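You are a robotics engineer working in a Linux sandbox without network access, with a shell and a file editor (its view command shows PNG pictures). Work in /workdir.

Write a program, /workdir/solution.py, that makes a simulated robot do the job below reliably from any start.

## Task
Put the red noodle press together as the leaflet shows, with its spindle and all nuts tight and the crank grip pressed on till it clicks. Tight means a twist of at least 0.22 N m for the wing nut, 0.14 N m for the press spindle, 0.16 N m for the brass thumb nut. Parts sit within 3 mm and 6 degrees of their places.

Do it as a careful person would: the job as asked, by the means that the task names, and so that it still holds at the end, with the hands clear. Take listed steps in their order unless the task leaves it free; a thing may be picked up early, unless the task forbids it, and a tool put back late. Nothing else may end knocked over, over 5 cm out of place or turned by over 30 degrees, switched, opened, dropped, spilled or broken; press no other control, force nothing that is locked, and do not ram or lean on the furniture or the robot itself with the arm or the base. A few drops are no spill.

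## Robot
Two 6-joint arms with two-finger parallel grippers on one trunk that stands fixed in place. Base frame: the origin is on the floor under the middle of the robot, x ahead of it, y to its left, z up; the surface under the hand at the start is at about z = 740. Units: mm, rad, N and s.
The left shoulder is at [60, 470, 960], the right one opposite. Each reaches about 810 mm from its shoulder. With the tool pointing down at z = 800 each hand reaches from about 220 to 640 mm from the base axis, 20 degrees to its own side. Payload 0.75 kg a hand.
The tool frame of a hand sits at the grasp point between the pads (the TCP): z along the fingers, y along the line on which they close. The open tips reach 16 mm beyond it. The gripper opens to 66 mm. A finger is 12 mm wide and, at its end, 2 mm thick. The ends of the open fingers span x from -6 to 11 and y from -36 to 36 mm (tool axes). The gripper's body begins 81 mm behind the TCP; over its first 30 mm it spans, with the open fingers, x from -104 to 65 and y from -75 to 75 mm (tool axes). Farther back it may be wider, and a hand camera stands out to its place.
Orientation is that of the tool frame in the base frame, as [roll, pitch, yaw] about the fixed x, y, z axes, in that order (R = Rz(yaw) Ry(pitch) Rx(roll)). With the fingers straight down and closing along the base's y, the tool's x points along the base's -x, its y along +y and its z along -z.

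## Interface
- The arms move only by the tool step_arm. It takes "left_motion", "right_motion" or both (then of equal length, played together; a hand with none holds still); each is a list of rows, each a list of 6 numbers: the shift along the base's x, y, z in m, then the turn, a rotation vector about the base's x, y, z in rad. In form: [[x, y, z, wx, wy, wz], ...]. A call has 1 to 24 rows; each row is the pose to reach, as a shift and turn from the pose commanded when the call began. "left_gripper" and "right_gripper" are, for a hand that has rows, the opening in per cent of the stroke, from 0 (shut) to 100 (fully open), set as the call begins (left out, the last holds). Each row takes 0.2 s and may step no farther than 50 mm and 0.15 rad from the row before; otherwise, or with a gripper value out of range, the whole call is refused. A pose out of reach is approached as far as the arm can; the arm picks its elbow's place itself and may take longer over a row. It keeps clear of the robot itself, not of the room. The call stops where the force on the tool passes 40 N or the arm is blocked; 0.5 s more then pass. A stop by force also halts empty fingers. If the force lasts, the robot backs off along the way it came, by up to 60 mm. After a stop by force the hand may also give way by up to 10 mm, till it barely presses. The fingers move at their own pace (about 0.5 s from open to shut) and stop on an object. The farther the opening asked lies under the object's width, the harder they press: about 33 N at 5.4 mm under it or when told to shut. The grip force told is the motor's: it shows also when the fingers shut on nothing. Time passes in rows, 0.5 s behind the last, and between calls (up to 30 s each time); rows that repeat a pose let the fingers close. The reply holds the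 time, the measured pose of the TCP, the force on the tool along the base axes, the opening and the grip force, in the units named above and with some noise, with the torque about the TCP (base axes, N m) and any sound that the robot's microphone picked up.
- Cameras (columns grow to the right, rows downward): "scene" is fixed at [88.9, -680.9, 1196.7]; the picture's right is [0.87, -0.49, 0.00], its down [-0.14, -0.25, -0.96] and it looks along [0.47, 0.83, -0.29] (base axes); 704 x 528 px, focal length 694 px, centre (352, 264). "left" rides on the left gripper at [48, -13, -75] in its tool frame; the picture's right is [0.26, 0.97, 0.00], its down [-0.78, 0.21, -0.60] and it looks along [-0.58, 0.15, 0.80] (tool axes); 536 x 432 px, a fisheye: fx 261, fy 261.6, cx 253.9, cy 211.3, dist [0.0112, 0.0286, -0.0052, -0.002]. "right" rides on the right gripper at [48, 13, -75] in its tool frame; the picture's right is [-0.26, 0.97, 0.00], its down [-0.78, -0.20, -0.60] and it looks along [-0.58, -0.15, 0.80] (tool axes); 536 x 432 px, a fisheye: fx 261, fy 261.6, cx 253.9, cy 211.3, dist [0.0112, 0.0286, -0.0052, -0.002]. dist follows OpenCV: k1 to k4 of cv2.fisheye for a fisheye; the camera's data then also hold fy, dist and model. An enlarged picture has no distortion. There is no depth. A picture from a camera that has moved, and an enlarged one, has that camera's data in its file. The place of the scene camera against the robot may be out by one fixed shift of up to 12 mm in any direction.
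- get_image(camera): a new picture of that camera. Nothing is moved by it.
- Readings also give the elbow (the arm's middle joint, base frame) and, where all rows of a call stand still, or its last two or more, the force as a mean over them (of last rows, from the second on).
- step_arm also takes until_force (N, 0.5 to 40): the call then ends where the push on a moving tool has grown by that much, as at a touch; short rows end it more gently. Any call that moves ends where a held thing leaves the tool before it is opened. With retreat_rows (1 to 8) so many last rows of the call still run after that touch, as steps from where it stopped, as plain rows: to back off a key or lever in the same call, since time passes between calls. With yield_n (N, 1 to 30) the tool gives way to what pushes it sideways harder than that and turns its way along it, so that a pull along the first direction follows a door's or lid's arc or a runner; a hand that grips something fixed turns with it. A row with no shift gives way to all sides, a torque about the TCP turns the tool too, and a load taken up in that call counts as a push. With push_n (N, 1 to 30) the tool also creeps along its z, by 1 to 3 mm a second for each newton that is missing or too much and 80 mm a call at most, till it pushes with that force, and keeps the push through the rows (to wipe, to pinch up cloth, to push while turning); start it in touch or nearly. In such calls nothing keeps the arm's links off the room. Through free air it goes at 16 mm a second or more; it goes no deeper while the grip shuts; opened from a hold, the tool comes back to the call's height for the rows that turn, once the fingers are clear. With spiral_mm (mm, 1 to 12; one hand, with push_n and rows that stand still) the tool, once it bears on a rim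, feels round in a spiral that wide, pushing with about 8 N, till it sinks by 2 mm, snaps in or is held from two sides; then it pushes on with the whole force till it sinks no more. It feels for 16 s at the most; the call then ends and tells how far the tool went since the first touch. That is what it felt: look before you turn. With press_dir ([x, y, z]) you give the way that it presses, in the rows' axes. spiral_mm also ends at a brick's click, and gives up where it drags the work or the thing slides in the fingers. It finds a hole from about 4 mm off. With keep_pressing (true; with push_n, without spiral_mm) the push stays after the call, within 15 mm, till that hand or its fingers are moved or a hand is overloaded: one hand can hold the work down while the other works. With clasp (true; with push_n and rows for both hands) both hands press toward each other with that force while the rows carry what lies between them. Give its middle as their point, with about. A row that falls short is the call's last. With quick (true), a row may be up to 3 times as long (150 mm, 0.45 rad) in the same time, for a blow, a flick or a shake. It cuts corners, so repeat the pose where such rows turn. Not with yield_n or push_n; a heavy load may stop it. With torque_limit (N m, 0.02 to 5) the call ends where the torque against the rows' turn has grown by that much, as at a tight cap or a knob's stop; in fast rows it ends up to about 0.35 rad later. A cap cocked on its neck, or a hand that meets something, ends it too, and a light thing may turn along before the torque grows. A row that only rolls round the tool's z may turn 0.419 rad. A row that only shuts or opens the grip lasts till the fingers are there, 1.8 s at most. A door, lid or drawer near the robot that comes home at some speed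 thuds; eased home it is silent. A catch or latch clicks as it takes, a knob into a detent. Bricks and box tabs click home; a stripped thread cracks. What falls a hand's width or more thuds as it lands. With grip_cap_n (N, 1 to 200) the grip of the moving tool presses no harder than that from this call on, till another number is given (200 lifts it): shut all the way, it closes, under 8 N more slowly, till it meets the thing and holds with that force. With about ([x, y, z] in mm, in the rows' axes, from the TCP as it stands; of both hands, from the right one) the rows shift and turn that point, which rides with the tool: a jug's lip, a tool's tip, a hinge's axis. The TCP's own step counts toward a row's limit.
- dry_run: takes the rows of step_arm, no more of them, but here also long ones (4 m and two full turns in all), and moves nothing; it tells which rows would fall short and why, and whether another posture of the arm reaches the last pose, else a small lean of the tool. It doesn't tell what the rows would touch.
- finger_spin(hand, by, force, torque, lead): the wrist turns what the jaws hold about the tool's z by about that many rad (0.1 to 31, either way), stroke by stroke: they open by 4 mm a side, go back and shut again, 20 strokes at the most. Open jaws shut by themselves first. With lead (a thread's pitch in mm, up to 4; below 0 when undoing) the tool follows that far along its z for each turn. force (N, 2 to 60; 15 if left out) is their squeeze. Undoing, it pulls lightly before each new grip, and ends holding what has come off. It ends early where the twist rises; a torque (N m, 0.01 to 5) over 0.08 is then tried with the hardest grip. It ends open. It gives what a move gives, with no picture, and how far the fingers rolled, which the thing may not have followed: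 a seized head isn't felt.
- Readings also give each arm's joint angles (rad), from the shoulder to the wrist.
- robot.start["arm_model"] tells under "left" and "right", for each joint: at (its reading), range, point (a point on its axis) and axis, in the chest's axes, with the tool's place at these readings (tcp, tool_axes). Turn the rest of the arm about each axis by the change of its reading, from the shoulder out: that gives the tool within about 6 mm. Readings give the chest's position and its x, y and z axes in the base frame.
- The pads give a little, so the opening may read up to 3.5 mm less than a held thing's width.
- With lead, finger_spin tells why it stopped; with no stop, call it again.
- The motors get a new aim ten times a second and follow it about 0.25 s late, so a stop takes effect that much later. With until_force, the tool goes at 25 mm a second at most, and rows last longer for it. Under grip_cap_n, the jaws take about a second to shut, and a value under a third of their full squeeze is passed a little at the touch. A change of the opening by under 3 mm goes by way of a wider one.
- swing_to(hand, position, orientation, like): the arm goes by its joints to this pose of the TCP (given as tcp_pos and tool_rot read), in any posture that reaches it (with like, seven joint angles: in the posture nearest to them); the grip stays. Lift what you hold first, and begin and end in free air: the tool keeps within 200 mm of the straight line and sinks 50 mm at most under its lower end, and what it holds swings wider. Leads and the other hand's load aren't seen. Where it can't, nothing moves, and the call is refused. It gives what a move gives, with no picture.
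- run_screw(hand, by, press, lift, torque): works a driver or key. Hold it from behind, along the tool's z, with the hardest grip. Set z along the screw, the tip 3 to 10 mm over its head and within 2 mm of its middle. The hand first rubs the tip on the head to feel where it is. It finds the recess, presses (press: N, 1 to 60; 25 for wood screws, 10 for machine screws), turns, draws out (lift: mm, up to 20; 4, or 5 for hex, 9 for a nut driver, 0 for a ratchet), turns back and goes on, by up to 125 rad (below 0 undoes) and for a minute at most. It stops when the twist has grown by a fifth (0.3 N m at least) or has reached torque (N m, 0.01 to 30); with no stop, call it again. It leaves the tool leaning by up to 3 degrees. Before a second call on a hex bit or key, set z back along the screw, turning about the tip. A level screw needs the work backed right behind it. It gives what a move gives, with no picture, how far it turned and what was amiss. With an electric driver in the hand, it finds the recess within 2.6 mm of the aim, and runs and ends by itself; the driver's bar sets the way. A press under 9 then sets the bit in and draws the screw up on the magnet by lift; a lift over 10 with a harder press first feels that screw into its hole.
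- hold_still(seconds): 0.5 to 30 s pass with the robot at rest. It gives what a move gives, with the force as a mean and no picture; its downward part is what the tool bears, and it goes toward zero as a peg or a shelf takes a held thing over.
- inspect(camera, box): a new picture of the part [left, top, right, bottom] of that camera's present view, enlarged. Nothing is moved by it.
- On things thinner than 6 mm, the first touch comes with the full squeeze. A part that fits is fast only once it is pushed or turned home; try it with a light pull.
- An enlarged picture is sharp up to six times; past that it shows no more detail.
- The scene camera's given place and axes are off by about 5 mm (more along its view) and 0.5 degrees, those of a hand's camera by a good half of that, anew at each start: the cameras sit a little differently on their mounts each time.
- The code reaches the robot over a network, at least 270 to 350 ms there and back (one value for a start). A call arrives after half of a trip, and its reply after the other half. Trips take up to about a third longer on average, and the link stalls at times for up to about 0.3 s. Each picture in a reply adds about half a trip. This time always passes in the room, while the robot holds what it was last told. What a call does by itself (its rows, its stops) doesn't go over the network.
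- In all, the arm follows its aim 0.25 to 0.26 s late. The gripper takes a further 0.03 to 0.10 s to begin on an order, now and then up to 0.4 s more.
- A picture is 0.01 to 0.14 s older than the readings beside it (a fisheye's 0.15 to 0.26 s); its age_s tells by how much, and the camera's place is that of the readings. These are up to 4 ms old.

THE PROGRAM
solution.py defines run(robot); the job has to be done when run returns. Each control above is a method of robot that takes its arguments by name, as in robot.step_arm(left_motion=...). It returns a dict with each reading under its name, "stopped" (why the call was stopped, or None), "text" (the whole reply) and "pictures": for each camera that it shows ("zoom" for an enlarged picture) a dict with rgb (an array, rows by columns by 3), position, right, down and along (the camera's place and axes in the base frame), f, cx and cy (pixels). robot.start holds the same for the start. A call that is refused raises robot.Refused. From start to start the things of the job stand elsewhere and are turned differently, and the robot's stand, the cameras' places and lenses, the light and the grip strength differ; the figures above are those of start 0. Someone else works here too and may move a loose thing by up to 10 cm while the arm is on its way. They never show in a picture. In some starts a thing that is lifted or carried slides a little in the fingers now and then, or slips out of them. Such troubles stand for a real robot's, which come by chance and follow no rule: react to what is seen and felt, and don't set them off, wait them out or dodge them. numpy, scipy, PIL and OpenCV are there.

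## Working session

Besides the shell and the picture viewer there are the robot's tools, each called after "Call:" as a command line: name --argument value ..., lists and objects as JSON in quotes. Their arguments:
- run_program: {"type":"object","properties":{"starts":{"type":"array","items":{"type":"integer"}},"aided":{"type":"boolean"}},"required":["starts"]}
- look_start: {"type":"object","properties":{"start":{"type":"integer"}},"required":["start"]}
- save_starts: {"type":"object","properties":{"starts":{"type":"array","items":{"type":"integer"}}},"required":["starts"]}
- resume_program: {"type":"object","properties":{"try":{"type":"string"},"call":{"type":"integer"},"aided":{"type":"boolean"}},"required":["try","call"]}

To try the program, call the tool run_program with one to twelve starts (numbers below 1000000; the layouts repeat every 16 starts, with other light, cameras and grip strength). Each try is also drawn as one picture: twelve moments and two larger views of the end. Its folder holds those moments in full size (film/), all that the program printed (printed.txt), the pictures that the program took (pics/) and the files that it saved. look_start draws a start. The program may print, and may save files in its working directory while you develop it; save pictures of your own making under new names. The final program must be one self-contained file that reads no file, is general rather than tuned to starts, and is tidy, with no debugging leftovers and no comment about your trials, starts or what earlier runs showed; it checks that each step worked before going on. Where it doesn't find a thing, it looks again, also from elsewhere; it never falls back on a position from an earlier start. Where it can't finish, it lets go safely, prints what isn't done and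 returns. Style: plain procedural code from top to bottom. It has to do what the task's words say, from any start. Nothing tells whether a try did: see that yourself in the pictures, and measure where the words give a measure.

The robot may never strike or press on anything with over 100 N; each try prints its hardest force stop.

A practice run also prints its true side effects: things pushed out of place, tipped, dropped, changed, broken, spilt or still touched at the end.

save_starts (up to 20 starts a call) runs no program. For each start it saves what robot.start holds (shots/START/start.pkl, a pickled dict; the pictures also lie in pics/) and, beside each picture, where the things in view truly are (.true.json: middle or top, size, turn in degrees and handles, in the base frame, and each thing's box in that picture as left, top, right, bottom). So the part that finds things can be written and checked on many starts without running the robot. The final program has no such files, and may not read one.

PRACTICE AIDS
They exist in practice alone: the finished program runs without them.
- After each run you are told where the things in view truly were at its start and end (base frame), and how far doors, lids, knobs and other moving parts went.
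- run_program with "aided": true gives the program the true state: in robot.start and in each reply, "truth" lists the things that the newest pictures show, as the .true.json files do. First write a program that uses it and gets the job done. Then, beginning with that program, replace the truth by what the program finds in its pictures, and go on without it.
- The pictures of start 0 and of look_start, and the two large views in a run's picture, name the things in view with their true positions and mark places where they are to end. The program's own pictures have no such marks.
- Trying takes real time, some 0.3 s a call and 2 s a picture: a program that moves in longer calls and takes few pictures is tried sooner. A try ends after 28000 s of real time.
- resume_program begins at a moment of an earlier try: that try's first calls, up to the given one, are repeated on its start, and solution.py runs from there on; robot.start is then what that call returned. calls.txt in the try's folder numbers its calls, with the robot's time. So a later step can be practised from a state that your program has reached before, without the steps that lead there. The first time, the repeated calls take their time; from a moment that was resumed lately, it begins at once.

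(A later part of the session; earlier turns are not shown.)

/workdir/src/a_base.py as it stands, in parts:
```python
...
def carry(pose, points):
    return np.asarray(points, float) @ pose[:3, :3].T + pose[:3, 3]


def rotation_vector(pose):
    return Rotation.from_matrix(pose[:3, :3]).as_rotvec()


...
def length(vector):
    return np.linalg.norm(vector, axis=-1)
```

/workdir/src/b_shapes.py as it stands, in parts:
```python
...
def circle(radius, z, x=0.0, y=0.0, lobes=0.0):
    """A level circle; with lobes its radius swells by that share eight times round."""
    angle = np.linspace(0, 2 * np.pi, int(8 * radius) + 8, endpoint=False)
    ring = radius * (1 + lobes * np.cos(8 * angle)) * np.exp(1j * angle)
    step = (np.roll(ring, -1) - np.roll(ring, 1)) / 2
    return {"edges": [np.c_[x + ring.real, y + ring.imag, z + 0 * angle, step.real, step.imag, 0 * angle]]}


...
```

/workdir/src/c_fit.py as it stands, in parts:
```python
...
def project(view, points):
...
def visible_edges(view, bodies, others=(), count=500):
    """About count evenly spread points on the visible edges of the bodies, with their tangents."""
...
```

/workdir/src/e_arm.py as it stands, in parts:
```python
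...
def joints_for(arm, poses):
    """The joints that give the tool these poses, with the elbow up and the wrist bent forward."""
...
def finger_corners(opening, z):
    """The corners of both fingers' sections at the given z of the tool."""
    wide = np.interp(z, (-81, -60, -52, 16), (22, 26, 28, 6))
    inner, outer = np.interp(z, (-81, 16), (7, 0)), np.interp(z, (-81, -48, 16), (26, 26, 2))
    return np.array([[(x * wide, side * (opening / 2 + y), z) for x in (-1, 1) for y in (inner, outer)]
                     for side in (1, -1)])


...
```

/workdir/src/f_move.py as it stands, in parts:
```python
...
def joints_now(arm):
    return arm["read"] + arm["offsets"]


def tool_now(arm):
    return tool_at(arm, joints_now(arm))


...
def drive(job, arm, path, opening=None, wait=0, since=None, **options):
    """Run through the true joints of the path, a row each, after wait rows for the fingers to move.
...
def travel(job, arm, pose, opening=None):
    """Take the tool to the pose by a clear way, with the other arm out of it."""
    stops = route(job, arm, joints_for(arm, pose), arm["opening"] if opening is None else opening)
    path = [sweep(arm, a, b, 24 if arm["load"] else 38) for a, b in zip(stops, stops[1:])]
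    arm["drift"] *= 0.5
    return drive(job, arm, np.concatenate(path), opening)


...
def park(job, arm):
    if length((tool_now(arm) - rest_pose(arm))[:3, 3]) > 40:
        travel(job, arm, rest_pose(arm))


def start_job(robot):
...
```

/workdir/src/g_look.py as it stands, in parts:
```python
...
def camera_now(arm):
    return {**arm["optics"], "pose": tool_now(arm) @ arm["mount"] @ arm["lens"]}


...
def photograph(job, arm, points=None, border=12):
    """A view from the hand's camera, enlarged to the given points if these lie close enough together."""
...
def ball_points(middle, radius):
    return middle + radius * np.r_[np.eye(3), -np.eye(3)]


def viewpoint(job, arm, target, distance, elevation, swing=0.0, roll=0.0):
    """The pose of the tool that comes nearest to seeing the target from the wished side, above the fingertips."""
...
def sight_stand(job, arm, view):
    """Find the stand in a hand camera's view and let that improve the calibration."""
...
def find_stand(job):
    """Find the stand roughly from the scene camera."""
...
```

```bash
cd /workdir; ls start0 start0/pics pics runs runs/006_start0 | head -80; cat shots/0/pics/*scene*.true.json | head -c 2500; cat solution.py | head -50
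```

```text
pics:

runs:
002_start0
003_start0
004_start0
004_start1
004_start2
005_start0
006_start0

runs/006_start0:
calls.txt
film
film.png
log.pkl
pics
printed.txt
solution.py

start0:
pics

start0/pics:
000_left.json
000_left.png
000_right.json
000_right.png
000_scene.json
000_scene.png
{"time_s": 0.0, "things": [{"name": "blue catch sieve", "centre": [325.0, 9.0, 748.0], "size": [70.0, 123.0, 17.0], "yaw": -79.0, "tilt": 0, "foot_top_z": [740.0, 757.0], "box": [179, 419, 277, 473]}, {"name": "brass noodle die", "centre": [335.0, 213.0, 754.0], "size": [54.0, 54.0, 28.0], "yaw": -142.0, "tilt": 0, "foot_top_z": [740.0, 768.0], "box": [165, 359, 204, 389]}, {"name": "orange sealing ring", "centre": [622.0, 34.0, 743.0], "size": [54.0, 54.0, 7.0], "yaw": -49.0, "tilt": 0, "foot_top_z": [740.0, 747.0], "box": [402, 374, 441, 396]}, {"name": "steel dough barrel", "centre": [520.0, 233.0, 777.0], "size": [52.0, 52.0, 75.0], "yaw": -99.0, "tilt": 0, "foot_top_z": [740.0, 815.0], "box": [279, 302, 312, 359]}, {"name": "white piston", "centre": [522.0, 313.0, 757.0], "size": [42.0, 42.0, 34.0], "yaw": 45.0, "tilt": 0, "foot_top_z": [740.0, 774.0], "box": [264, 312, 279, 339]}, {"name": "red cross head", "centre": [341.0, 312.0, 750.0], "size": [146.0, 30.0, 20.0], "yaw": 2.0, "tilt": 0, "foot_top_z": [740.0, 760.0], "box": [119, 335, 218, 371]}, {"name": "black hand wheel", "centre": [558.0, -96.0, 755.0], "size": [90.0, 90.0, 30.0], "yaw": 12.0, "tilt": 0, "foot_top_z": [740.0, 770.0], "box": [404, 408, 479, 462]}, {"name": "wing nut", "centre": [432.0, 132.0, 751.0], "size": [40.0, 16.0, 22.0], "yaw": 20.0, "tilt": 0, "foot_top_z": [740.0, 762.0], "box": [259, 372, 281, 393]}, {"name": "wing nut", "centre": [448.0, -55.0, 751.0], "size": [40.0, 16.0, 22.0], "yaw": -21.0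, "tilt": 0, "foot_top_z": [740.0, 762.0], "box": [328, 434, 339, 449]}, {"name": "press spindle", "centre": [451.0, -118.0, 811.0], "size": [28.0, 28.0, 134.0], "yaw": -90.0, "tilt": 0, "foot_top_z": [744.0, 878.0], "box": [364, 362, 390, 444]}, {"name": "brass thumb nut", "centre": [410.0, 203.0, 750.0], "size": [28.0, 28.0, 20.0], "yaw": 5.0, "tilt": 0, "foot_top_z": [740.0, 760.0], "box": [227, 358, 247, 377]}, {"name": "wooden crank grip", "centre": [269.0, 251.0, 758.0], "size": [18.0, 18.0, 36.0], "yaw": 124.0, "tilt": 0, "foot_top_z": [740.0, 776.0], "box": [124, 358, 138, 385]}, {"name": "green cracker tub", "centre": [331.0, -227.0, 774.0], "size": [56.0, 56.0, 68.0], "yaw": -101.0, "tilt": 0, "foot_top_z": [740.0, 808.0], "box": [294, 492, 357, 528]}, {"name": "blue cracker tub", "centre": [426.0, -227.0, 774.0], "size": [56.0, 56.0, 68.0], "yaw": -83.0, "tilt": 0, "foot_top_z": [740.0, 808.0], "box": [385, 463, 445, 528]}, {"name": "red cracker tub", "centre": [331.0,import numpy as np, time, pickle
from scipy.spatial.transform import Rotation as Rot
def rx(a): return Rot.from_rotvec([a,0,0]).as_matrix()
def ry(a): return Rot.from_rotvec([0,a,0]).as_matrix()
def rz(a): return Rot.from_rotvec([0,0,a]).as_matrix()
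SH={'left':np.array([60,470,960.]),'right':np.array([60,-470,960.])}
SG={'left':np.array([-1,1,1,-1,1,-1.]),'right':np.ones(6)}
UP=np.array([59.55,0,300.]); L2=300.; L3=199.744
def fk(h,q):
    R=rz(q[0])@ry(q[1]); p=SH[h]+R@UP
    R=R@ry(q[2]); p=p+R[:,2]*L2
    R=R@rz(q[3])@ry(q[4])@rz(q[5])
    return p+R[:,2]*L3,R
def ik(h,p,R,flip=1):
    w=p-R[:,2]*L3-SH[h]; L1=np.linalg.norm(UP); d=np.linalg.norm(w)
    q0=np.arctan2(w[1],w[0]); b=np.arccos(np.clip((d*d-L1*L1-L2*L2)/(2*L1*L2),-1,1))
    a=np.arctan2(np.hypot(w[0],w[1]),w[2])-np.arctan2(L2*np.sin(b),L1+L2*np.cos(b))
    o=np.arctan2(UP[0],UP[2]); q1=a-o; q2=b+o
    M=(rz(q0)@ry(q1+q2)).T@R
    q4=flip*np.arccos(np.clip(M[2,2],-1,1)); q3=np.arctan2(flip*M[1,2],flip*M[0,2]); q5=np.arctan2(flip*M[2,1],-flip*M[2,0])
    return np.array([q0,q1,q2,q3,q4,q5])
def pose(r,h):
    return np.array(r[h+'_tcp_pos']), Rot.from_euler('xyz',r[h+'_tool_rot']).as_matrix()
def joints(r,h): return np.array(r[h+'_joint angles'])[[0,1,3,4,5,6]]*SG[h]
def down(yaw=0,tilt=0):
    return rz(np.radians(yaw))@ry(-np.radians(tilt))@np.diag([-1.,1,-1])
def run(robot):
    log=[]; cmd={}
    def proj(c,P):
        d=P-c['position']; x,y,z=d@c['right'],d@c['down'],d@c['along']; r=np.hypot(x,y); t=np.arctan2(r,z); k=c['dist']
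        t=t*(1+k[0]*t**2+k[1]*t**4+k[2]*t**6+k[3]*t**8)
        return np.array([c['cx']+c['f']*t*x/r,c['cy']+c['f']*t*y/r])
    for h,s in (('left',1),('right',-1)):
        p=np.array([300,s*230,1060.]); R=down(-s*40,20)
        robot.swing_to(hand=h,position=list(p),orientation=list(Rot.from_matrix(R).as_euler('xyz'))); cmd[h]=(p,R)
    def go(h,p,R):
        qa=ik(h,*cmd[h]); qb=ik(h,p,R)
        n=2
        while True:
            P=[fk(h,qa+(qb-qa)*k/n) for k in range(n+1)]
            if all(np.linalg.norm(a[0]-b[0])<45 and Rot.from_matrix(a[1]@b[1].T).magnitude()<0.14 for a,b in zip(P,P[1:])): break
            n+=1
        P=P[1:]
        while P:
            Q,P=P[:24],P[24:]
            r=robot.step_arm(**{h+'_motion':[list(np.r_[(a-cmd[h][0])/1000,Rot.from_matrix(b@cmd[h][1].T).as_rotvec()]) for a,b in Q]}); cmd[h]=Q[-1]
        return r
    def view(h,T,az,el,d,half,roll=0,name='stand'):
        T=np.array(T,float); R=down(az,90-el-18)@rz(np.radians(roll))
        v=R@np.array([-0.309,0,0.951]); p=T-v*d-R@np.array([48,-13 if h=='left' else 13,-75])
```

View /workdir/start0/pics/000_scene.png

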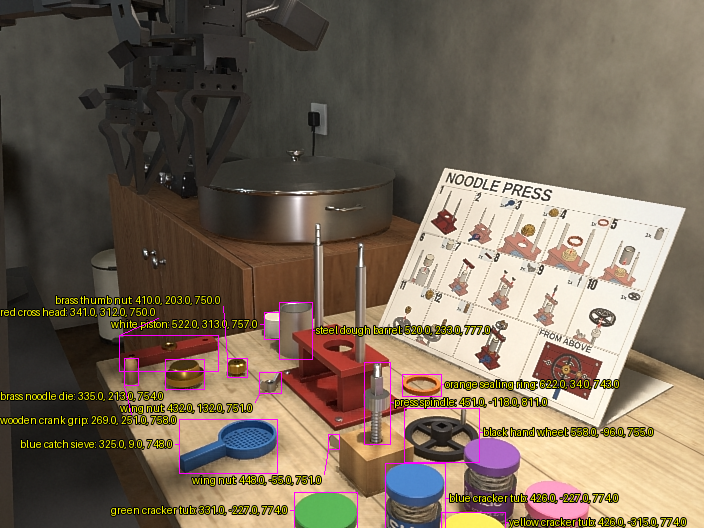

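```bash
cd /workdir; ls runs/002_start0/pics | grep png; ls runs/006_start0/pics | grep png | head -60; cat runs/002_start0/calls.txt | head -30
```

```text
000_left.png
000_right.png
000_scene.png
001_zoom.png
002_zoom.png
003_zoom.png
004_zoom.png
005_zoom.png
006_zoom.png
007_zoom.png
008_zoom.png
009_zoom.png
010_zoom.png
012_zoom.png
000_left.png
000_right.png
000_scene.png
005_zoom.png
007_zoom.png
009_zoom.png
012_zoom.png
014_zoom.png
016_zoom.png
019_zoom.png
022_zoom.png
024_zoom.png
027_zoom.png
030_zoom.png
032_zoom.png
035_zoom.png
037_zoom.png
040_zoom.png
042_zoom.png
045_zoom.png
049_zoom.png
051_zoom.png
053_zoom.png
056_zoom.png
058_zoom.png
061_zoom.png
063_zoom.png
065_zoom.png
068_zoom.png
070_zoom.png
072_zoom.png
075_zoom.png
077_zoom.png
080_zoom.png
082_zoom.png
085_zoom.png
089_zoom.png
091_zoom.png
093_zoom.png
096_zoom.png
098_zoom.png
101_zoom.png
103_zoom.png
106_zoom.png
108_zoom.png
110_zoom.png
113_zoom.png
115_zoom.png
1 0.2 s inspect
2 0.8 s inspect
3 1.3 s inspect
4 2.0 s inspect
5 2.5 s inspect
6 3.1 s inspect
7 3.6 s inspect
8 4.2 s inspect
9 4.7 s inspect
10 5.3 s inspect
11 6.1 s inspect
```

```bash
cd /workdir; python3 mont.py /tmp/a.png 4 runs/002_start0/pics/00[1-9]_zoom.png runs/002_start0/pics/01*_zoom.png; cat mont.py
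```

```text
import sys
from PIL import Image
out=sys.argv[1]; cols=int(sys.argv[2]); ims=[Image.open(p).convert('RGB') for p in sys.argv[3:]]
w=max(i.width for i in ims); h=max(i.height for i in ims)
W=Image.new('RGB',(w*cols,h*((len(ims)+cols-1)//cols)))
for k,i in enumerate(ims): W.paste(i,((k%cols)*w,(k//cols)*h))
if W.width>1700: W=W.resize((1700,int(W.height*1700/W.width)),Image.LANCZOS)
W.save(out)
```

View /tmp/a.png

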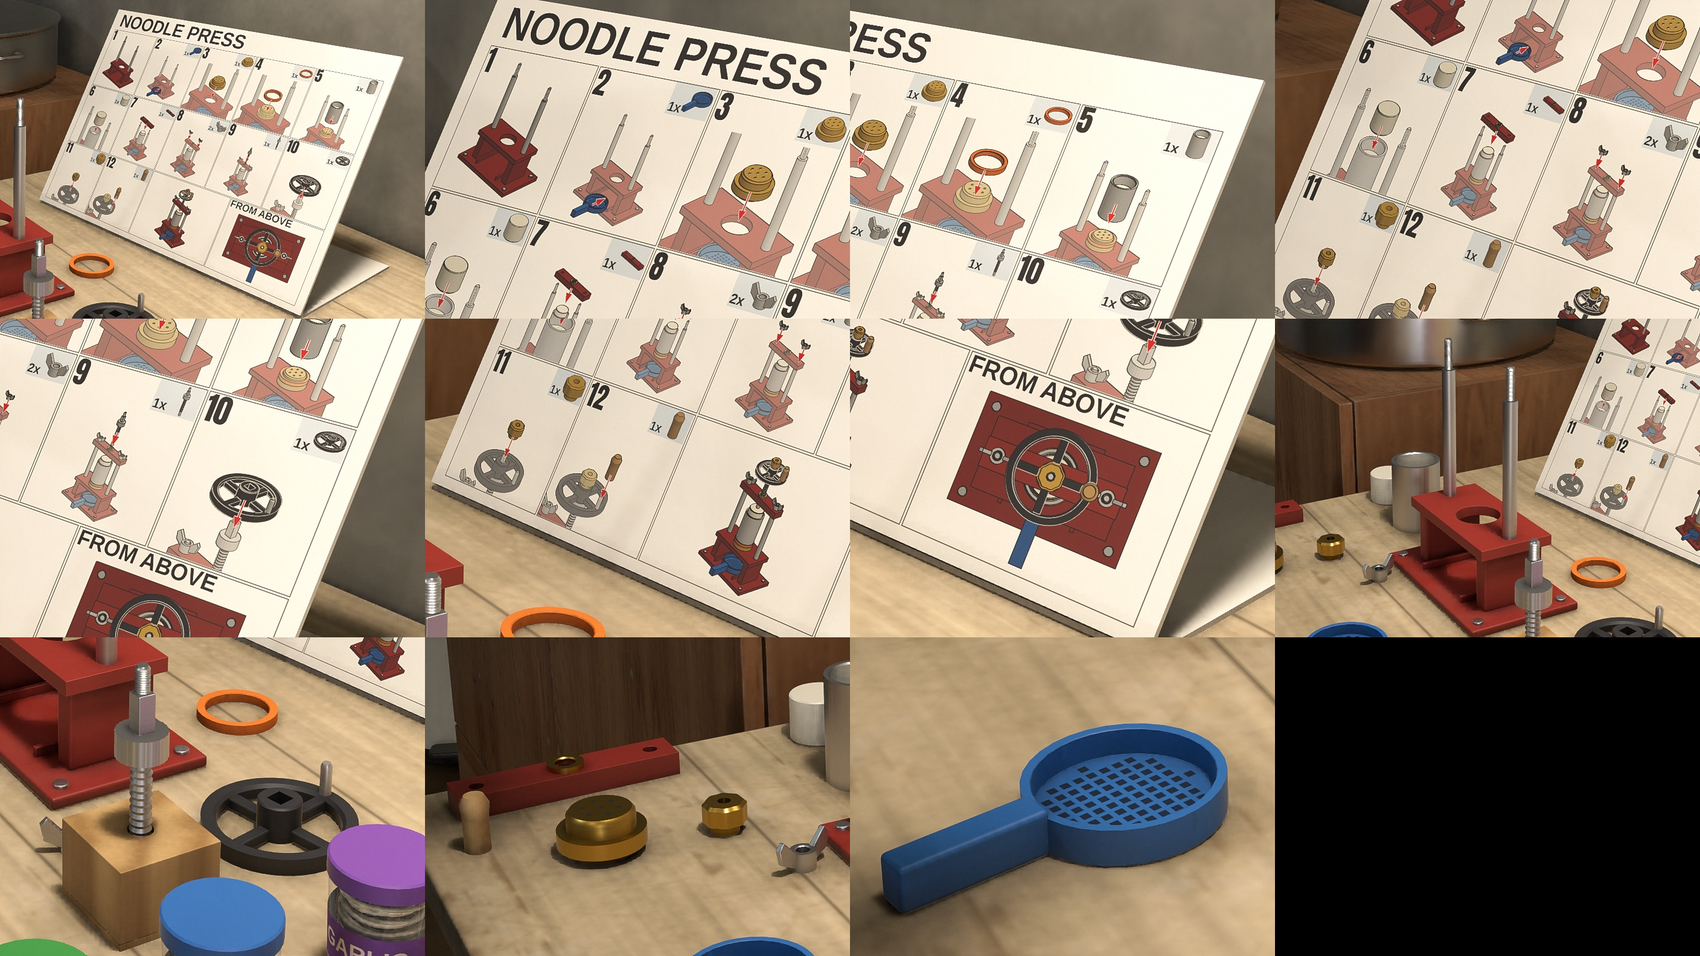

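```bash
cd /workdir; mkdir -p devsrc; cat > build.sh <<'EOF'
#!/bin/bash
# ./build.sh            -> final solution.py
# ./build.sh devmain.py -> solution.py with the logging harness and that main
cd /workdir
if [ -z "$1" ]; then cat src/[a-y]_*.py > solution.py; else cat src/[a-y]_*.py devsrc/harness.py "$1" > solution.py; fi
python3 -c "import ast;ast.parse(open('solution.py').read())" && wc -l solution.py
EOF
chmod +x build.sh
cat > devsrc/harness.py <<'EOF'


# ================================================================ DEV HARNESS
import pickle, time, traceback, os
np.set_printoptions(suppress=True, linewidth=220, precision=2)
DEV = {"calls": 0, "views": [], "clock": 0, "shots": 0, "truth": None, "readings": [], "overlay": True}
def log(*a):
    with open("log.txt", "a") as f: print("%4d %6.1f" % (DEV["calls"], DEV["clock"]), *a, file=f)
class Tap:
    def __init__(self, robot): self.robot, self.start, self.Refused = robot, robot.start, robot.Refused
    def __getattr__(self, name):
        def call(**k):
            DEV["calls"] += 1
            r = getattr(self.robot, name)(**k)
            DEV["clock"] = r.get("clock", DEV["clock"])
            if r.get("truth"): DEV["truth"] = r["truth"]
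            if name not in ("inspect", "get_image"):
                DEV["readings"].append((DEV["calls"], name, k, {a: b for a, b in r.items() if a not in ("pictures", "truth")}))
                if r.get("stopped"): log("STOPPED", r["stopped"])
                for key in r:
                    if "sound" in key or "hear" in key: log("SOUND", key, r[key])
            return r
        return call
def overlay(view, bodies, others=(), label="", before=None):
    im = np.ascontiguousarray((255 * (view["rgb"][:, :, ::-1] / 255.) ** 0.8).astype(np.uint8))
    s = 1.5
    im = cv2.resize(im, None, fx=s, fy=s, interpolation=cv2.INTER_CUBIC)
    for bs, col, n in ((before, (0, 0, 255), 150), (bodies, (0, 255, 0), 350)):
        if bs:
            P, T = visible_edges(view, bs, others, count=n)
            for u in (project(view, P) + 0.5) * s - 0.5: cv2.circle(im, tuple(int(round(a * 4)) for a in u), 3, col, -1, cv2.LINE_AA, 2)
    cv2.putText(im, "%d %s" % (view.get("call", 0), label), (5, 22), 0, 0.7, (255, 255, 0), 2)
    os.makedirs("fits", exist_ok=True)
    DEV["shots"] += 1
    cv2.imwrite("fits/%04d_%03d.jpg" % (view.get("call", 0), DEV["shots"] % 1000), im, [1, 85])
_prepare = prepare
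def prepare(picture):
    view = _prepare(picture); view["call"] = DEV["calls"]; DEV["views"].append(view)
    for old in DEV["views"][:-1]:
        pass
    return view
def slim(view): return {k: v for k, v in view.items() if k not in ("rgb", "tone") and not isinstance(k, tuple)}
_locate = locate
def locate(view, bodies, pivot, freedom, others=(), *a, **k):
    result = _locate(view, bodies, pivot, freedom, others, *a, **k)
    if DEV["overlay"]:
        m = result[0]
        overlay(view, [(b, m @ p) for b, p in bodies], others, "%.2f %s %s" % (result[1], (carry(m, pivot) - pivot).round(1), (rotation_vector(m) * 1000).round()), bodies)
    return result
def dump(job, name):
    DEV["views"][:] = [slim(v) for v in DEV["views"]]
    state = {k: v for k, v in job.items() if k not in ("robot", "views")}
    pickle.dump({"job": state, "calls": DEV["calls"]}, open("job_%s.pkl" % name, "wb"))
    pickle.dump({"views": DEV["views"], "readings": DEV["readings"]}, open("trace.pkl", "wb"))
    log("== saved", name, "at call", DEV["calls"])
def restore(robot, path):
    saved = pickle.load(open(path, "rb"))
    job = saved["job"]; job["robot"] = robot; DEV["calls"] = saved["calls"]
    return job
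def guarded(main):
    def run(robot):
        DEV["truth"] = robot.start.get("truth")
        try: main(Tap(robot))
        except Exception:
            log(traceback.format_exc()); print(traceback.format_exc()[-600:])
        pickle.dump({"views": [slim(v) for v in DEV["views"]], "readings": DEV["readings"]}, open("trace.pkl", "wb"))
    return run
EOF
cat > devsrc/m1.py <<'EOF'

def main(robot):
    job = start_job(robot); job["headroom"] = 180
    log("stand", find_stand(job), job["things"]["stand"][:3, 3])
    for arm in job["arms"].values():
        park(job, arm)
    for hand, arm in job["arms"].items():
        side = np.sign(arm["shoulder"][1])
        for target, distance, elevation, swing, roll, is_stand in (
                ((0, 0, 100), 420, 0.75, 0, 0, 1), ((-150, side * 110, 0), 380, 1.25, side * 0.5, 0, 0), ((0, 0, 100), 330, 0.55, side * 0.6, 0.3 * side, 1),
                ((0, 0, 100), 330, 1.0, 0, -0.4 * side, 1), ((40, side * 150, 0), 380, 1.1, side * 0.3, 0, 0), ((0, 0, 100), 330, 0.6, -side * 0.6, 0.2 * side, 1)):
            t = carry(job["things"]["stand"], target)
            pose = viewpoint(job, arm, t, distance, elevation, swing, roll)
            if pose is None:
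                log("no viewpoint"); continue
            travel(job, arm, pose, STROKE)
            log(hand, "goal", pose[:3, 3], "miss", (tool_now(arm) - pose)[:3, 3], "q", joints_now(arm), "dq", 1000 * (joints_now(arm) - joints_for(arm, pose)))
            if is_stand:
                view = photograph(job, arm, ball_points(t, 0.42 * length(t - camera_now(arm)["pose"][:3, 3])), 0)
                log("sight", sight_stand(job, arm, view), job["things"]["stand"][:3, 3], arm["offsets"] * 1000, arm["mount"][:3, 3])
            for w in ([30, 0, 250, 220], [144, 0, 364, 220], [260, 0, 480, 220], [164, 150, 344, 330]):
                view = prepare(robot.inspect(camera=hand, box=w)["pictures"]["zoom"])
                view.update(hand=hand, read=arm["read"], opening=arm["opening"], told=view["pose"], tile=1)
        park(job, arm)
        for opening in (66, 30, 3):
            drive(job, arm, joints_now(arm), opening, wait=3)
            view = photograph(job, arm, finger_corners(opening, 16).reshape(-1, 3) @ tool_now(arm)[:3, :3].T + tool_now(arm)[:3, 3], 50)
            view["tips"] = 1
        drive(job, arm, joints_now(arm), 66)
    dump(job, "cal")
run = guarded(main)
EOF
./build.sh devsrc/m1.py
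```

```text
921 solution.py
```

Call:
run_program --starts '[0,4,12]'

```text
start 0: the program ran to its end; ended at 101 s after 86 calls; force stops 0; side effects: none; picture: runs/007_start0/film.png
truly, at the start (base frame, mm): blue catch sieve middle [325.0, 9.0, 748.0], turned -79.0 degrees; brass noodle die middle [335.0, 213.0, 754.0], turned -142.0 degrees; orange sealing ring middle [622.0, 34.0, 743.0], turned -49.0 degrees; steel dough barrel middle [520.0, 233.0, 777.0], turned -99.0 degrees; white piston middle [522.0, 313.0, 757.0], turned 45.0 degrees; red cross head middle [341.0, 312.0, 750.0], turned 2.0 degrees; black hand wheel middle [558.0, -96.0, 755.0], turned 12.0 degrees; wing nut middle [432.0, 132.0, 751.0], turned 20.0 degrees; wing nut middle [448.0, -55.0, 751.0], turned -21.0 degrees; press spindle middle [451.0, -118.0, 811.0], turned -90.0 degrees; brass thumb nut middle [410.0, 203.0, 750.0], turned 5.0 degrees; wooden crank grip middle [269.0, 251.0, 758.0], turned 124.0 degrees; green cracker tub middle [331.0, -227.0, 774.0], turned -101.0 degrees; blue cracker tub middle [426.0, -227.0, 774.0], turned -83.0 degrees; red cracker tub middle [331.0, -315.0, 774.0], turned -110.0 degrees; yellow cracker tub middle [426.0, -315.0, 774.0], turned -92.0 degrees
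truly, at the end (base frame, mm): blue catch sieve middle [325.0, 9.0, 748.0], turned -79.0 degrees; brass noodle die middle [335.0, 213.0, 754.0], turned -142.0 degrees; orange sealing ring middle [622.0, 34.0, 743.0], turned -49.0 degrees; steel dough barrel middle [520.0, 233.0, 777.0], turned -99.0 degrees; white piston middle [522.0, 313.0, 757.0], turned 45.0 degrees; red cross head middle [341.0, 312.0, 750.0], turned 2.0 degrees; black hand wheel middle [558.0, -96.0, 755.0], turned 12.0 degrees; wing nut middle [432.0, 132.0, 751.0], turned 20.0 degrees; wing nut middle [448.0, -55.0, 751.0], turned -21.0 degrees; press spindle middle [451.0, -118.0, 811.0], turned -90.0 degrees; brass thumb nut middle [410.0, 203.0, 750.0], turned 5.0 degrees; wooden crank grip middle [269.0, 251.0, 758.0], turned 124.0 degrees; red cracker tub middle [331.0, -315.0, 774.0], turned -110.0 degrees; brown carton left bottom flap middle [324.0, -460.0, 748.0], turned to 0.0 degrees (shut 90.0, open 0.0); yellow cracker tub middle [426.0, -315.0, 774.0], turned -92.0 degrees; green cracker tub middle [331.0, -227.0, 774.0], turned -101.0 degrees
truly, parts that move: brown carton left bottom flap turns from 90 (shut) to 0 (open) degrees: 0 at the start, 0 to 0 on the way, 0 at the end

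start 4: the program ran to its end; ended at 97 s after 86 calls; force stops 0; side effects: none; picture: runs/007_start4/film.png
truly, at the start (base frame, mm): blue catch sieve middle [305.0, 82.0, 748.0], turned 17.0 degrees; brass noodle die middle [642.0, 143.0, 754.0], turned 156.0 degrees; orange sealing ring middle [410.0, 54.0, 743.0], turned 30.0 degrees; steel dough barrel middle [587.0, 230.0, 777.0], turned 95.0 degrees; white piston middle [493.0, 176.0, 757.0], turned 33.0 degrees; red cross head middle [455.0, 259.0, 750.0], turned 7.0 degrees; black hand wheel middle [613.0, -159.0, 755.0], turned 117.0 degrees; wing nut middle [375.0, -127.0, 751.0], turned -96.0 degrees; wing nut middle [488.0, -94.0, 751.0], turned -84.0 degrees; press spindle middle [501.0, -168.0, 811.0], turned -90.0 degrees; brass thumb nut middle [423.0, -54.0, 750.0], turned 53.0 degrees; wooden crank grip middle [399.0, -195.0, 758.0], turned -68.0 degrees; green cracker tub middle [381.0, -277.0, 774.0], turned -101.0 degrees; blue cracker tub middle [476.0, -277.0, 774.0], turned -83.0 degrees; red cracker tub middle [381.0, -365.0, 774.0], turned -110.0 degrees
truly, at the end (base frame, mm): blue catch sieve middle [305.0, 82.0, 748.0], turned 17.0 degrees; brass noodle die middle [642.0, 143.0, 754.0], turned 156.0 degrees; orange sealing ring middle [410.0, 54.0, 743.0], turned 30.0 degrees; steel dough barrel middle [587.0, 230.0, 777.0], turned 95.0 degrees; white piston middle [493.0, 176.0, 757.0], turned 33.0 degrees; red cross head middle [455.0, 259.0, 750.0], turned 7.0 degrees; black hand wheel middle [613.0, -159.0, 755.0], turned 117.0 degrees; wing nut middle [375.0, -127.0, 751.0], turned -96.0 degrees; wing nut middle [488.0, -94.0, 751.0], turned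 -84.0 degrees; press spindle middle [501.0, -168.0, 811.0], turned -90.0 degrees; brass thumb nut middle [423.0, -54.0, 750.0], turned 53.0 degrees; wooden crank grip middle [399.0, -195.0, 758.0], turned -68.0 degrees; red cracker tub middle [381.0, -365.0, 774.0], turned -110.0 degrees; green cracker tub middle [381.0, -277.0, 774.0], turned -101.0 degrees; brown carton left bottom flap middle [374.0, -510.0, 748.0], turned to 0.0 degrees (shut 90.0, open 0.0); yellow cracker tub middle [476.0, -365.0, 774.0], turned -92.0 degrees
truly, parts that move: brown carton left bottom flap turns from 90 (shut) to 0 (open) degrees: 0 at the start, 0 to 0 on the way, 0 at the end

start 12: the program ran to its end; ended at 93 s after 86 calls; force stops 0; side effects: none; picture: runs/007_start12/film.png
truly, at the start (base frame, mm): blue catch sieve middle [248.0, 252.0, 749.0], turned 7.0 degrees; brass noodle die middle [358.0, 285.0, 754.0], turned -175.0 degrees; orange sealing ring middle [557.0, 167.0, 743.0], turned -164.0 degrees; steel dough barrel middle [569.0, 312.0, 777.0], turned -137.0 degrees; white piston middle [410.0, 381.0, 757.0], turned 95.0 degrees; red cross head middle [316.0, 442.0, 750.0], turned 0.0 degrees; black hand wheel middle [525.0, 53.0, 755.0], turned -96.0 degrees; wing nut middle [320.0, 68.0, 751.0], turned 18.0 degrees; wing nut middle [267.0, 121.0, 751.0], turned 136.0 degrees; press spindle middle [401.0, 32.0, 811.0], turned -90.0 degrees; brass thumb nut middle [360.0, 205.0, 750.0], turned 174.0 degrees; wooden crank grip middle [346.0, 372.0, 758.0], turned -100.0 degrees; green cracker tub middle [281.0, -77.0, 774.0], turned -101.0 degrees; blue cracker tub middle [376.0, -77.0, 774.0], turned -83.0 degrees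; red cracker tub middle [281.0, -165.0, 774.0], turned -110.0 degrees; yellow cracker tub middle [376.0, -165.0, 774.0], turned -92.0 degrees
truly, at the end (base frame, mm): blue catch sieve middle [248.0, 252.0, 749.0], turned 7.0 degrees; brass noodle die middle [358.0, 285.0, 754.0], turned -175.0 degrees; orange sealing ring middle [557.0, 167.0, 743.0], turned -164.0 degrees; steel dough barrel middle [569.0, 312.0, 777.0], turned -137.0 degrees; white piston middle [410.0, 381.0, 757.0], turned 95.0 degrees; red cross head middle [316.0, 442.0, 750.0], turned 0.0 degrees; black hand wheel middle [525.0, 53.0, 755.0], turned -96.0 degrees; wing nut middle [320.0, 68.0, 751.0], turned 18.0 degrees; wing nut middle [267.0, 121.0, 751.0], turned 136.0 degrees; press spindle middle [401.0, 32.0, 811.0], turned -90.0 degrees; brass thumb nut middle [360.0, 205.0, 750.0], turned 174.0 degrees; wooden crank grip middle [346.0, 372.0, 758.0], turned -100.0 degrees; brown carton front bottom flap middle [270.0, -345.0, 742.0], turned to 0.0 degrees (shut 90.0, open 0.0); brown carton left bottom flap middle [274.0, -310.0, 748.0], turned to 0.0 degrees (shut 90.0, open 0.0); brown carton back bottom flap middle [270.0, -495.0, 751.0], turned to 0.0 degrees (shut 90.0, open 0.0); brown carton left wall middle [356.0, -310.0, 748.0], turned to 2.0 degrees (shut 90.0, open 0.0)
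truly, parts that move: brown carton left bottom flap turns from 90 (shut) to 0 (open) degrees: 0 at the start, 0 to 0 on the way, 0 at the end; brown carton front bottom flap turns from 90 (shut) to 0 (open) degrees: 0 at the start, 0 to 0 on the way, 0 at the end; brown carton left wall turns from 90 (shut) to 0 (open) degrees: 2 at the start, 2 to 2 on the way, 2 at the end; brown carton back bottom flap turns from 90 (shut) to 0 (open) degrees: 0 at the start, 0 to 0 on the way, 0 at the end
```

```bash
cd /workdir; cat runs/007_start0/log.txt; grep sight runs/007_start4/log.txt runs/007_start12/log.txt | cut -c1-200; python3 mont.py /tmp/a.png 4 runs/007_start0/fits/*.jpg
```

```text
   0    0.0 stand 0.6795150181439257 [509.26  97.43 740.  ]
   3   11.1 left goal [ 341.71  252.61 1086.  ] miss [-0.71  0.79 -1.1 ] q [-0.64 -0.34  1.93 -0.03  1.04  0.06] dq [-0.37 -3.02  6.    1.94 -2.28  2.45]
   4   11.1 sight True [511.22  83.22 740.  ] [ 18.33  -4.41   7.57 -67.98   4.78 -93.88] [ 0.26  0.28 -0.03]
   9   16.5 left goal [ 293.24  217.53 1027.25] miss [-0.23  0.78 -0.48] q [-0.83 -0.06  1.75  0.01  1.43 -0.57] dq [-0.7  -0.12  1.73  3.02  1.6  -0.09]
  14   21.0 left goal [323.99 130.15 992.63] miss [-2.66 -0.54 -2.51] q [-1.19  0.05  1.92  0.79  0.96 -1.18] dq [-5.95  2.    4.39 -1.8   0.04 -8.31]
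  15   21.0 sight True [504.76  81.63 740.  ] [ 37.42 -11.48  10.05 -90.24  14.89 -44.71] [ 0.89 -1.19  0.96]
  20   26.8 left goal [ 415.15  149.93 1058.77] miss [-0.27  1.42 -2.44] q [-0.74  0.22  1.32  0.01  1.33 -0.42] dq [ -1.15  -4.75  14.94   7.34 -10.55  -1.63]
  21   26.8 sight True [508.1   80.08 740.  ] [ 35.97  -1.91  -3.8  -90.99  19.93 -44.47] [0.58 0.45 2.89]
  26   32.0 left goal [ 437.82  260.45 1013.63] miss [-0.81  0.05 -2.29] q [-0.54  0.15  1.56  0.07  1.29 -0.39] dq [-3.67  1.92  4.84  6.38 -1.29 -2.01]
  31   37.9 left goal [ 482.65  264.87 1000.5 ] miss [-0.13  0.44 -3.73] q [-0.22  0.19  1.69 -0.69  1.04  1.59] dq [ -1.54   1.42   8.89   2.79 -11.51  -1.7 ]
  32   37.9 sight True [509.96  76.76 740.  ] [ 34.69  -4.7   -0.49 -91.46  19.04 -45.86] [-2.61 -1.76  4.73]
  45   56.7 right goal [ 374.19 -107.53 1086.09] miss [ 0.11 -0.57  1.81] q [ 0.85  0.07  1.48  0.02  1.07 -0.05] dq [-2.66 -0.57 -5.59  4.56  7.12 -8.19]
  46   56.7 sight True [508.46  75.57 740.  ] [-29.43 -13.41   2.76  66.56  28.65 -34.04] [ 0.34 -0.6  -0.23]
  51   63.0 right goal [ 302.51  -78.3  1027.59] miss [-0.05 -0.18  0.01] q [ 1.02  0.34  1.21 -0.01  1.57  0.56] dq [ 1.64  0.29 -0.44 -4.05  1.45  4.18]
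  56   67.6 right goal [331.6   -3.18 992.57] miss [-1.87  0.01 -2.17] q [ 1.25  0.37  1.46 -0.71  0.99  0.98] dq [ 3.96  2.68  1.72 -0.29  3.91  7.55]
  57   67.6 sight True [506.31  73.94 740.  ] [-19.03 -14.64   5.91  50.56  25.21 -11.85] [ 2.38  0.01 -1.59]
  62   73.9 right goal [ 415.15  -24.76 1046.66] miss [ 1.93 -2.36 -0.61] q [ 0.9   0.51  0.93 -0.01  1.33  0.42] dq [-3.13 -4.84 10.51 -6.19 -7.03  0.47]
  63   73.9 sight True [507.12  75.25 740.  ] [-19.2  -11.29   3.23  49.84  25.29 -13.22] [ 1.33 -0.1  -1.7 ]
  68   78.8 right goal [ 448.14 -127.73 1013.9 ] miss [ 2.09 -2.58 -3.18] q [ 0.74  0.46  1.09 -0.06  1.44  0.36] dq [-5.01  5.42  1.2  -3.62  1.01 -3.68]
  73   84.5 right goal [ 512.73 -111.77 1000.47] miss [ 0.2  -1.56 -2.51] q [ 0.49  0.52  1.16  0.61  1.13 -1.37] dq [-1.15 -1.58  9.19 -3.44 -6.27  2.14]
  74   84.5 sight True [506.86  75.39 740.  ] [-19.45 -10.97   6.22  50.37  26.02 -10.93] [ 0.25  0.78 -2.78]
  86  100.8 == saved cal at call 86
runs/007_start4/log.txt:   4   11.4 sight True [561.61  22.47 740.  ] [  4.74 -11.47  -5.61 -32.78  29.94 -24.51] [-0.01  0.06 -0.25]
runs/007_start4/log.txt:  15   21.5 sight True [562.15  18.79 740.  ] [ 12.35   2.68  -5.18 -44.49  12.47   2.9 ] [-0.43 -0.6  -4.63]
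runs/007_start4/log.txt:  21   26.8 sight True [560.64  20.57 740.  ] [ 11.93  -0.31  -3.32 -45.76  13.49   1.58] [ 0.89 -0.41 -4.92]
runs/007_start4/log.txt:  32   37.2 sight True [559.09  22.53 740.  ] [ 11.84  -1.43  -2.23 -46.84  12.49   4.08] [ 2.74  1.21 -5.71]
runs/007_start4/log.txt:  46   55.0 sight True [566.58  30.83 740.  ] [  1.01  -5.43   5.92  14.76 -40.23  51.6 ] [0.4  0.12 0.03]
runs/007_start4/log.txt:  57   65.3 sight True [565.85  30.78 740.  ] [  5.74  -0.61  -2.08   4.63 -38.32  64.69] [ 2.66  1.04 -0.17]
runs/007_start4/log.txt:  63   71.1 sight True [565.67  30.73 740.  ] [  5.44  -1.35  -0.32   4.74 -39.23  64.77] [ 2.38  1.4  -0.28]
runs/007_start4/log.txt:  74   81.1 sight True [566.09  31.43 740.  ] [  5.29  -0.66  -1.15   4.32 -38.58  64.5 ] [ 1.83  1.86 -0.13]
runs/007_start12/log.txt:   4    9.4 sight True [466.98 223.16 740.  ] [ -0.11   9.82   2.72  38.97 -18.42  10.9 ] [-0.15 -0.03  0.21]
runs/007_start12/log.txt:  15   19.1 sight True [467.13 229.47 740.  ] [-12.59   3.18  -3.19  66.26  -5.51 -38.75] [ 2.26 -2.9   2.38]
runs/007_start12/log.txt:  21   24.7 sight True [465.44 230.79 740.  ] [-12.97  -0.08  -0.25  66.27  -5.22 -41.22] [ 3.27 -3.2   1.38]
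runs/007_start12/log.txt:  32   34.9 sight True [464.44 231.35 740.  ] [-13.29   2.08  -1.73  66.61  -4.32 -42.11] [ 4.15 -2.67  0.56]
runs/007_start12/log.txt:  46   53.2 sight True [465.23 233.11 740.  ] [-10.07  -7.87   6.7   24.97  -8.33 -42.97] [ 0.47 -0.25 -0.15]
runs/007_start12/log.txt:  57   62.7 sight True [463.98 231.99 740.  ] [ -1.37  -9.54  13.8   13.04 -19.01 -22.87] [ 1.97 -0.68 -1.91]
runs/007_start12/log.txt:  63   68.0 sight True [463.43 230.67 740.  ] [ -2.28 -11.34  12.37  14.16 -17.46 -23.91] [ 3.8   0.06 -1.66]
runs/007_start12/log.txt:  74   77.6 sight True [462.74 228.3  740.  ] [ -3.41  -9.46  10.84  13.61 -18.32 -22.82] [ 5.99 -0.17 -3.63]
```

View /tmp/a.png

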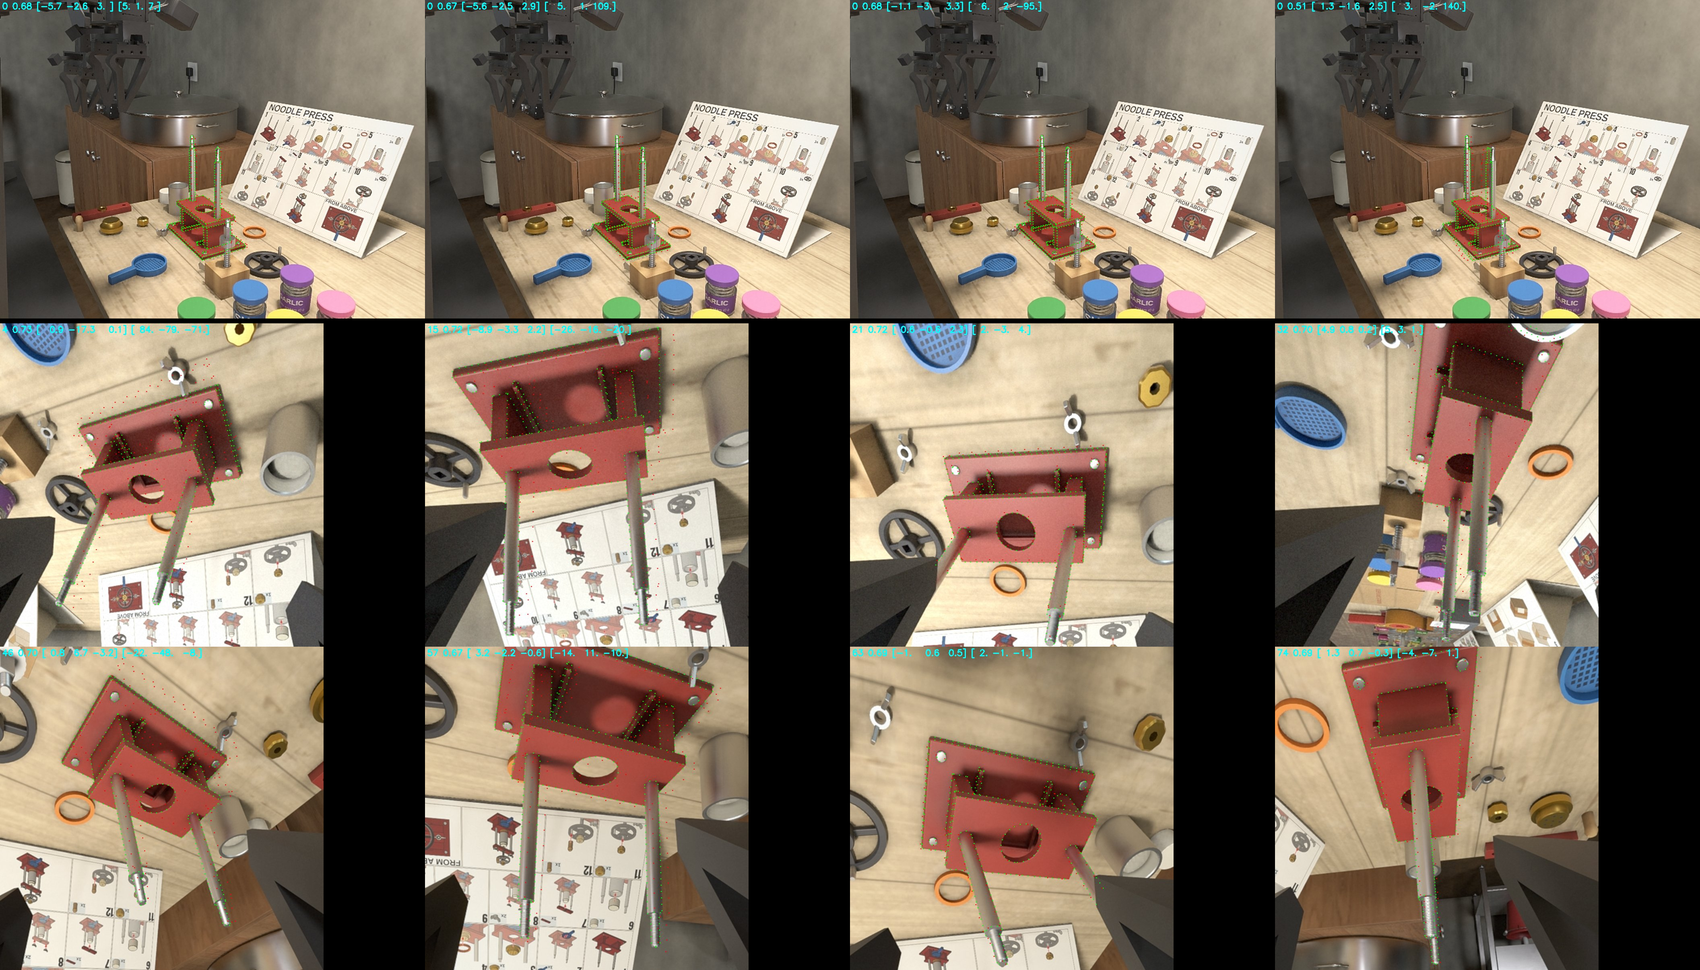

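```bash
cd /workdir
python3 mont.py /tmp/a.png 6 runs/007_start0/pics/00[5-8]_zoom.png runs/007_start0/pics/01[0-3]_zoom.png runs/007_start0/pics/02[7-9]_zoom.png runs/007_start0/pics/030_zoom.png runs/007_start0/pics/03[8-9]_zoom.png runs/007_start0/pics/04[0-4]_zoom.png runs/007_start0/pics/08[0-6]_zoom.png; cat runs/007_start0/pics/005_zoom.json
```

```text
{"position": [272.8, 292.5, 1125.5], "right": [0.452, 0.8826, -0.1293], "down": [0.4195, -0.0823, 0.9041], "along": [0.7873, -0.4628, -0.4075], "f": 590.9, "cx": 278.4, "cy": 505.9, "age_s": 0.183}
```

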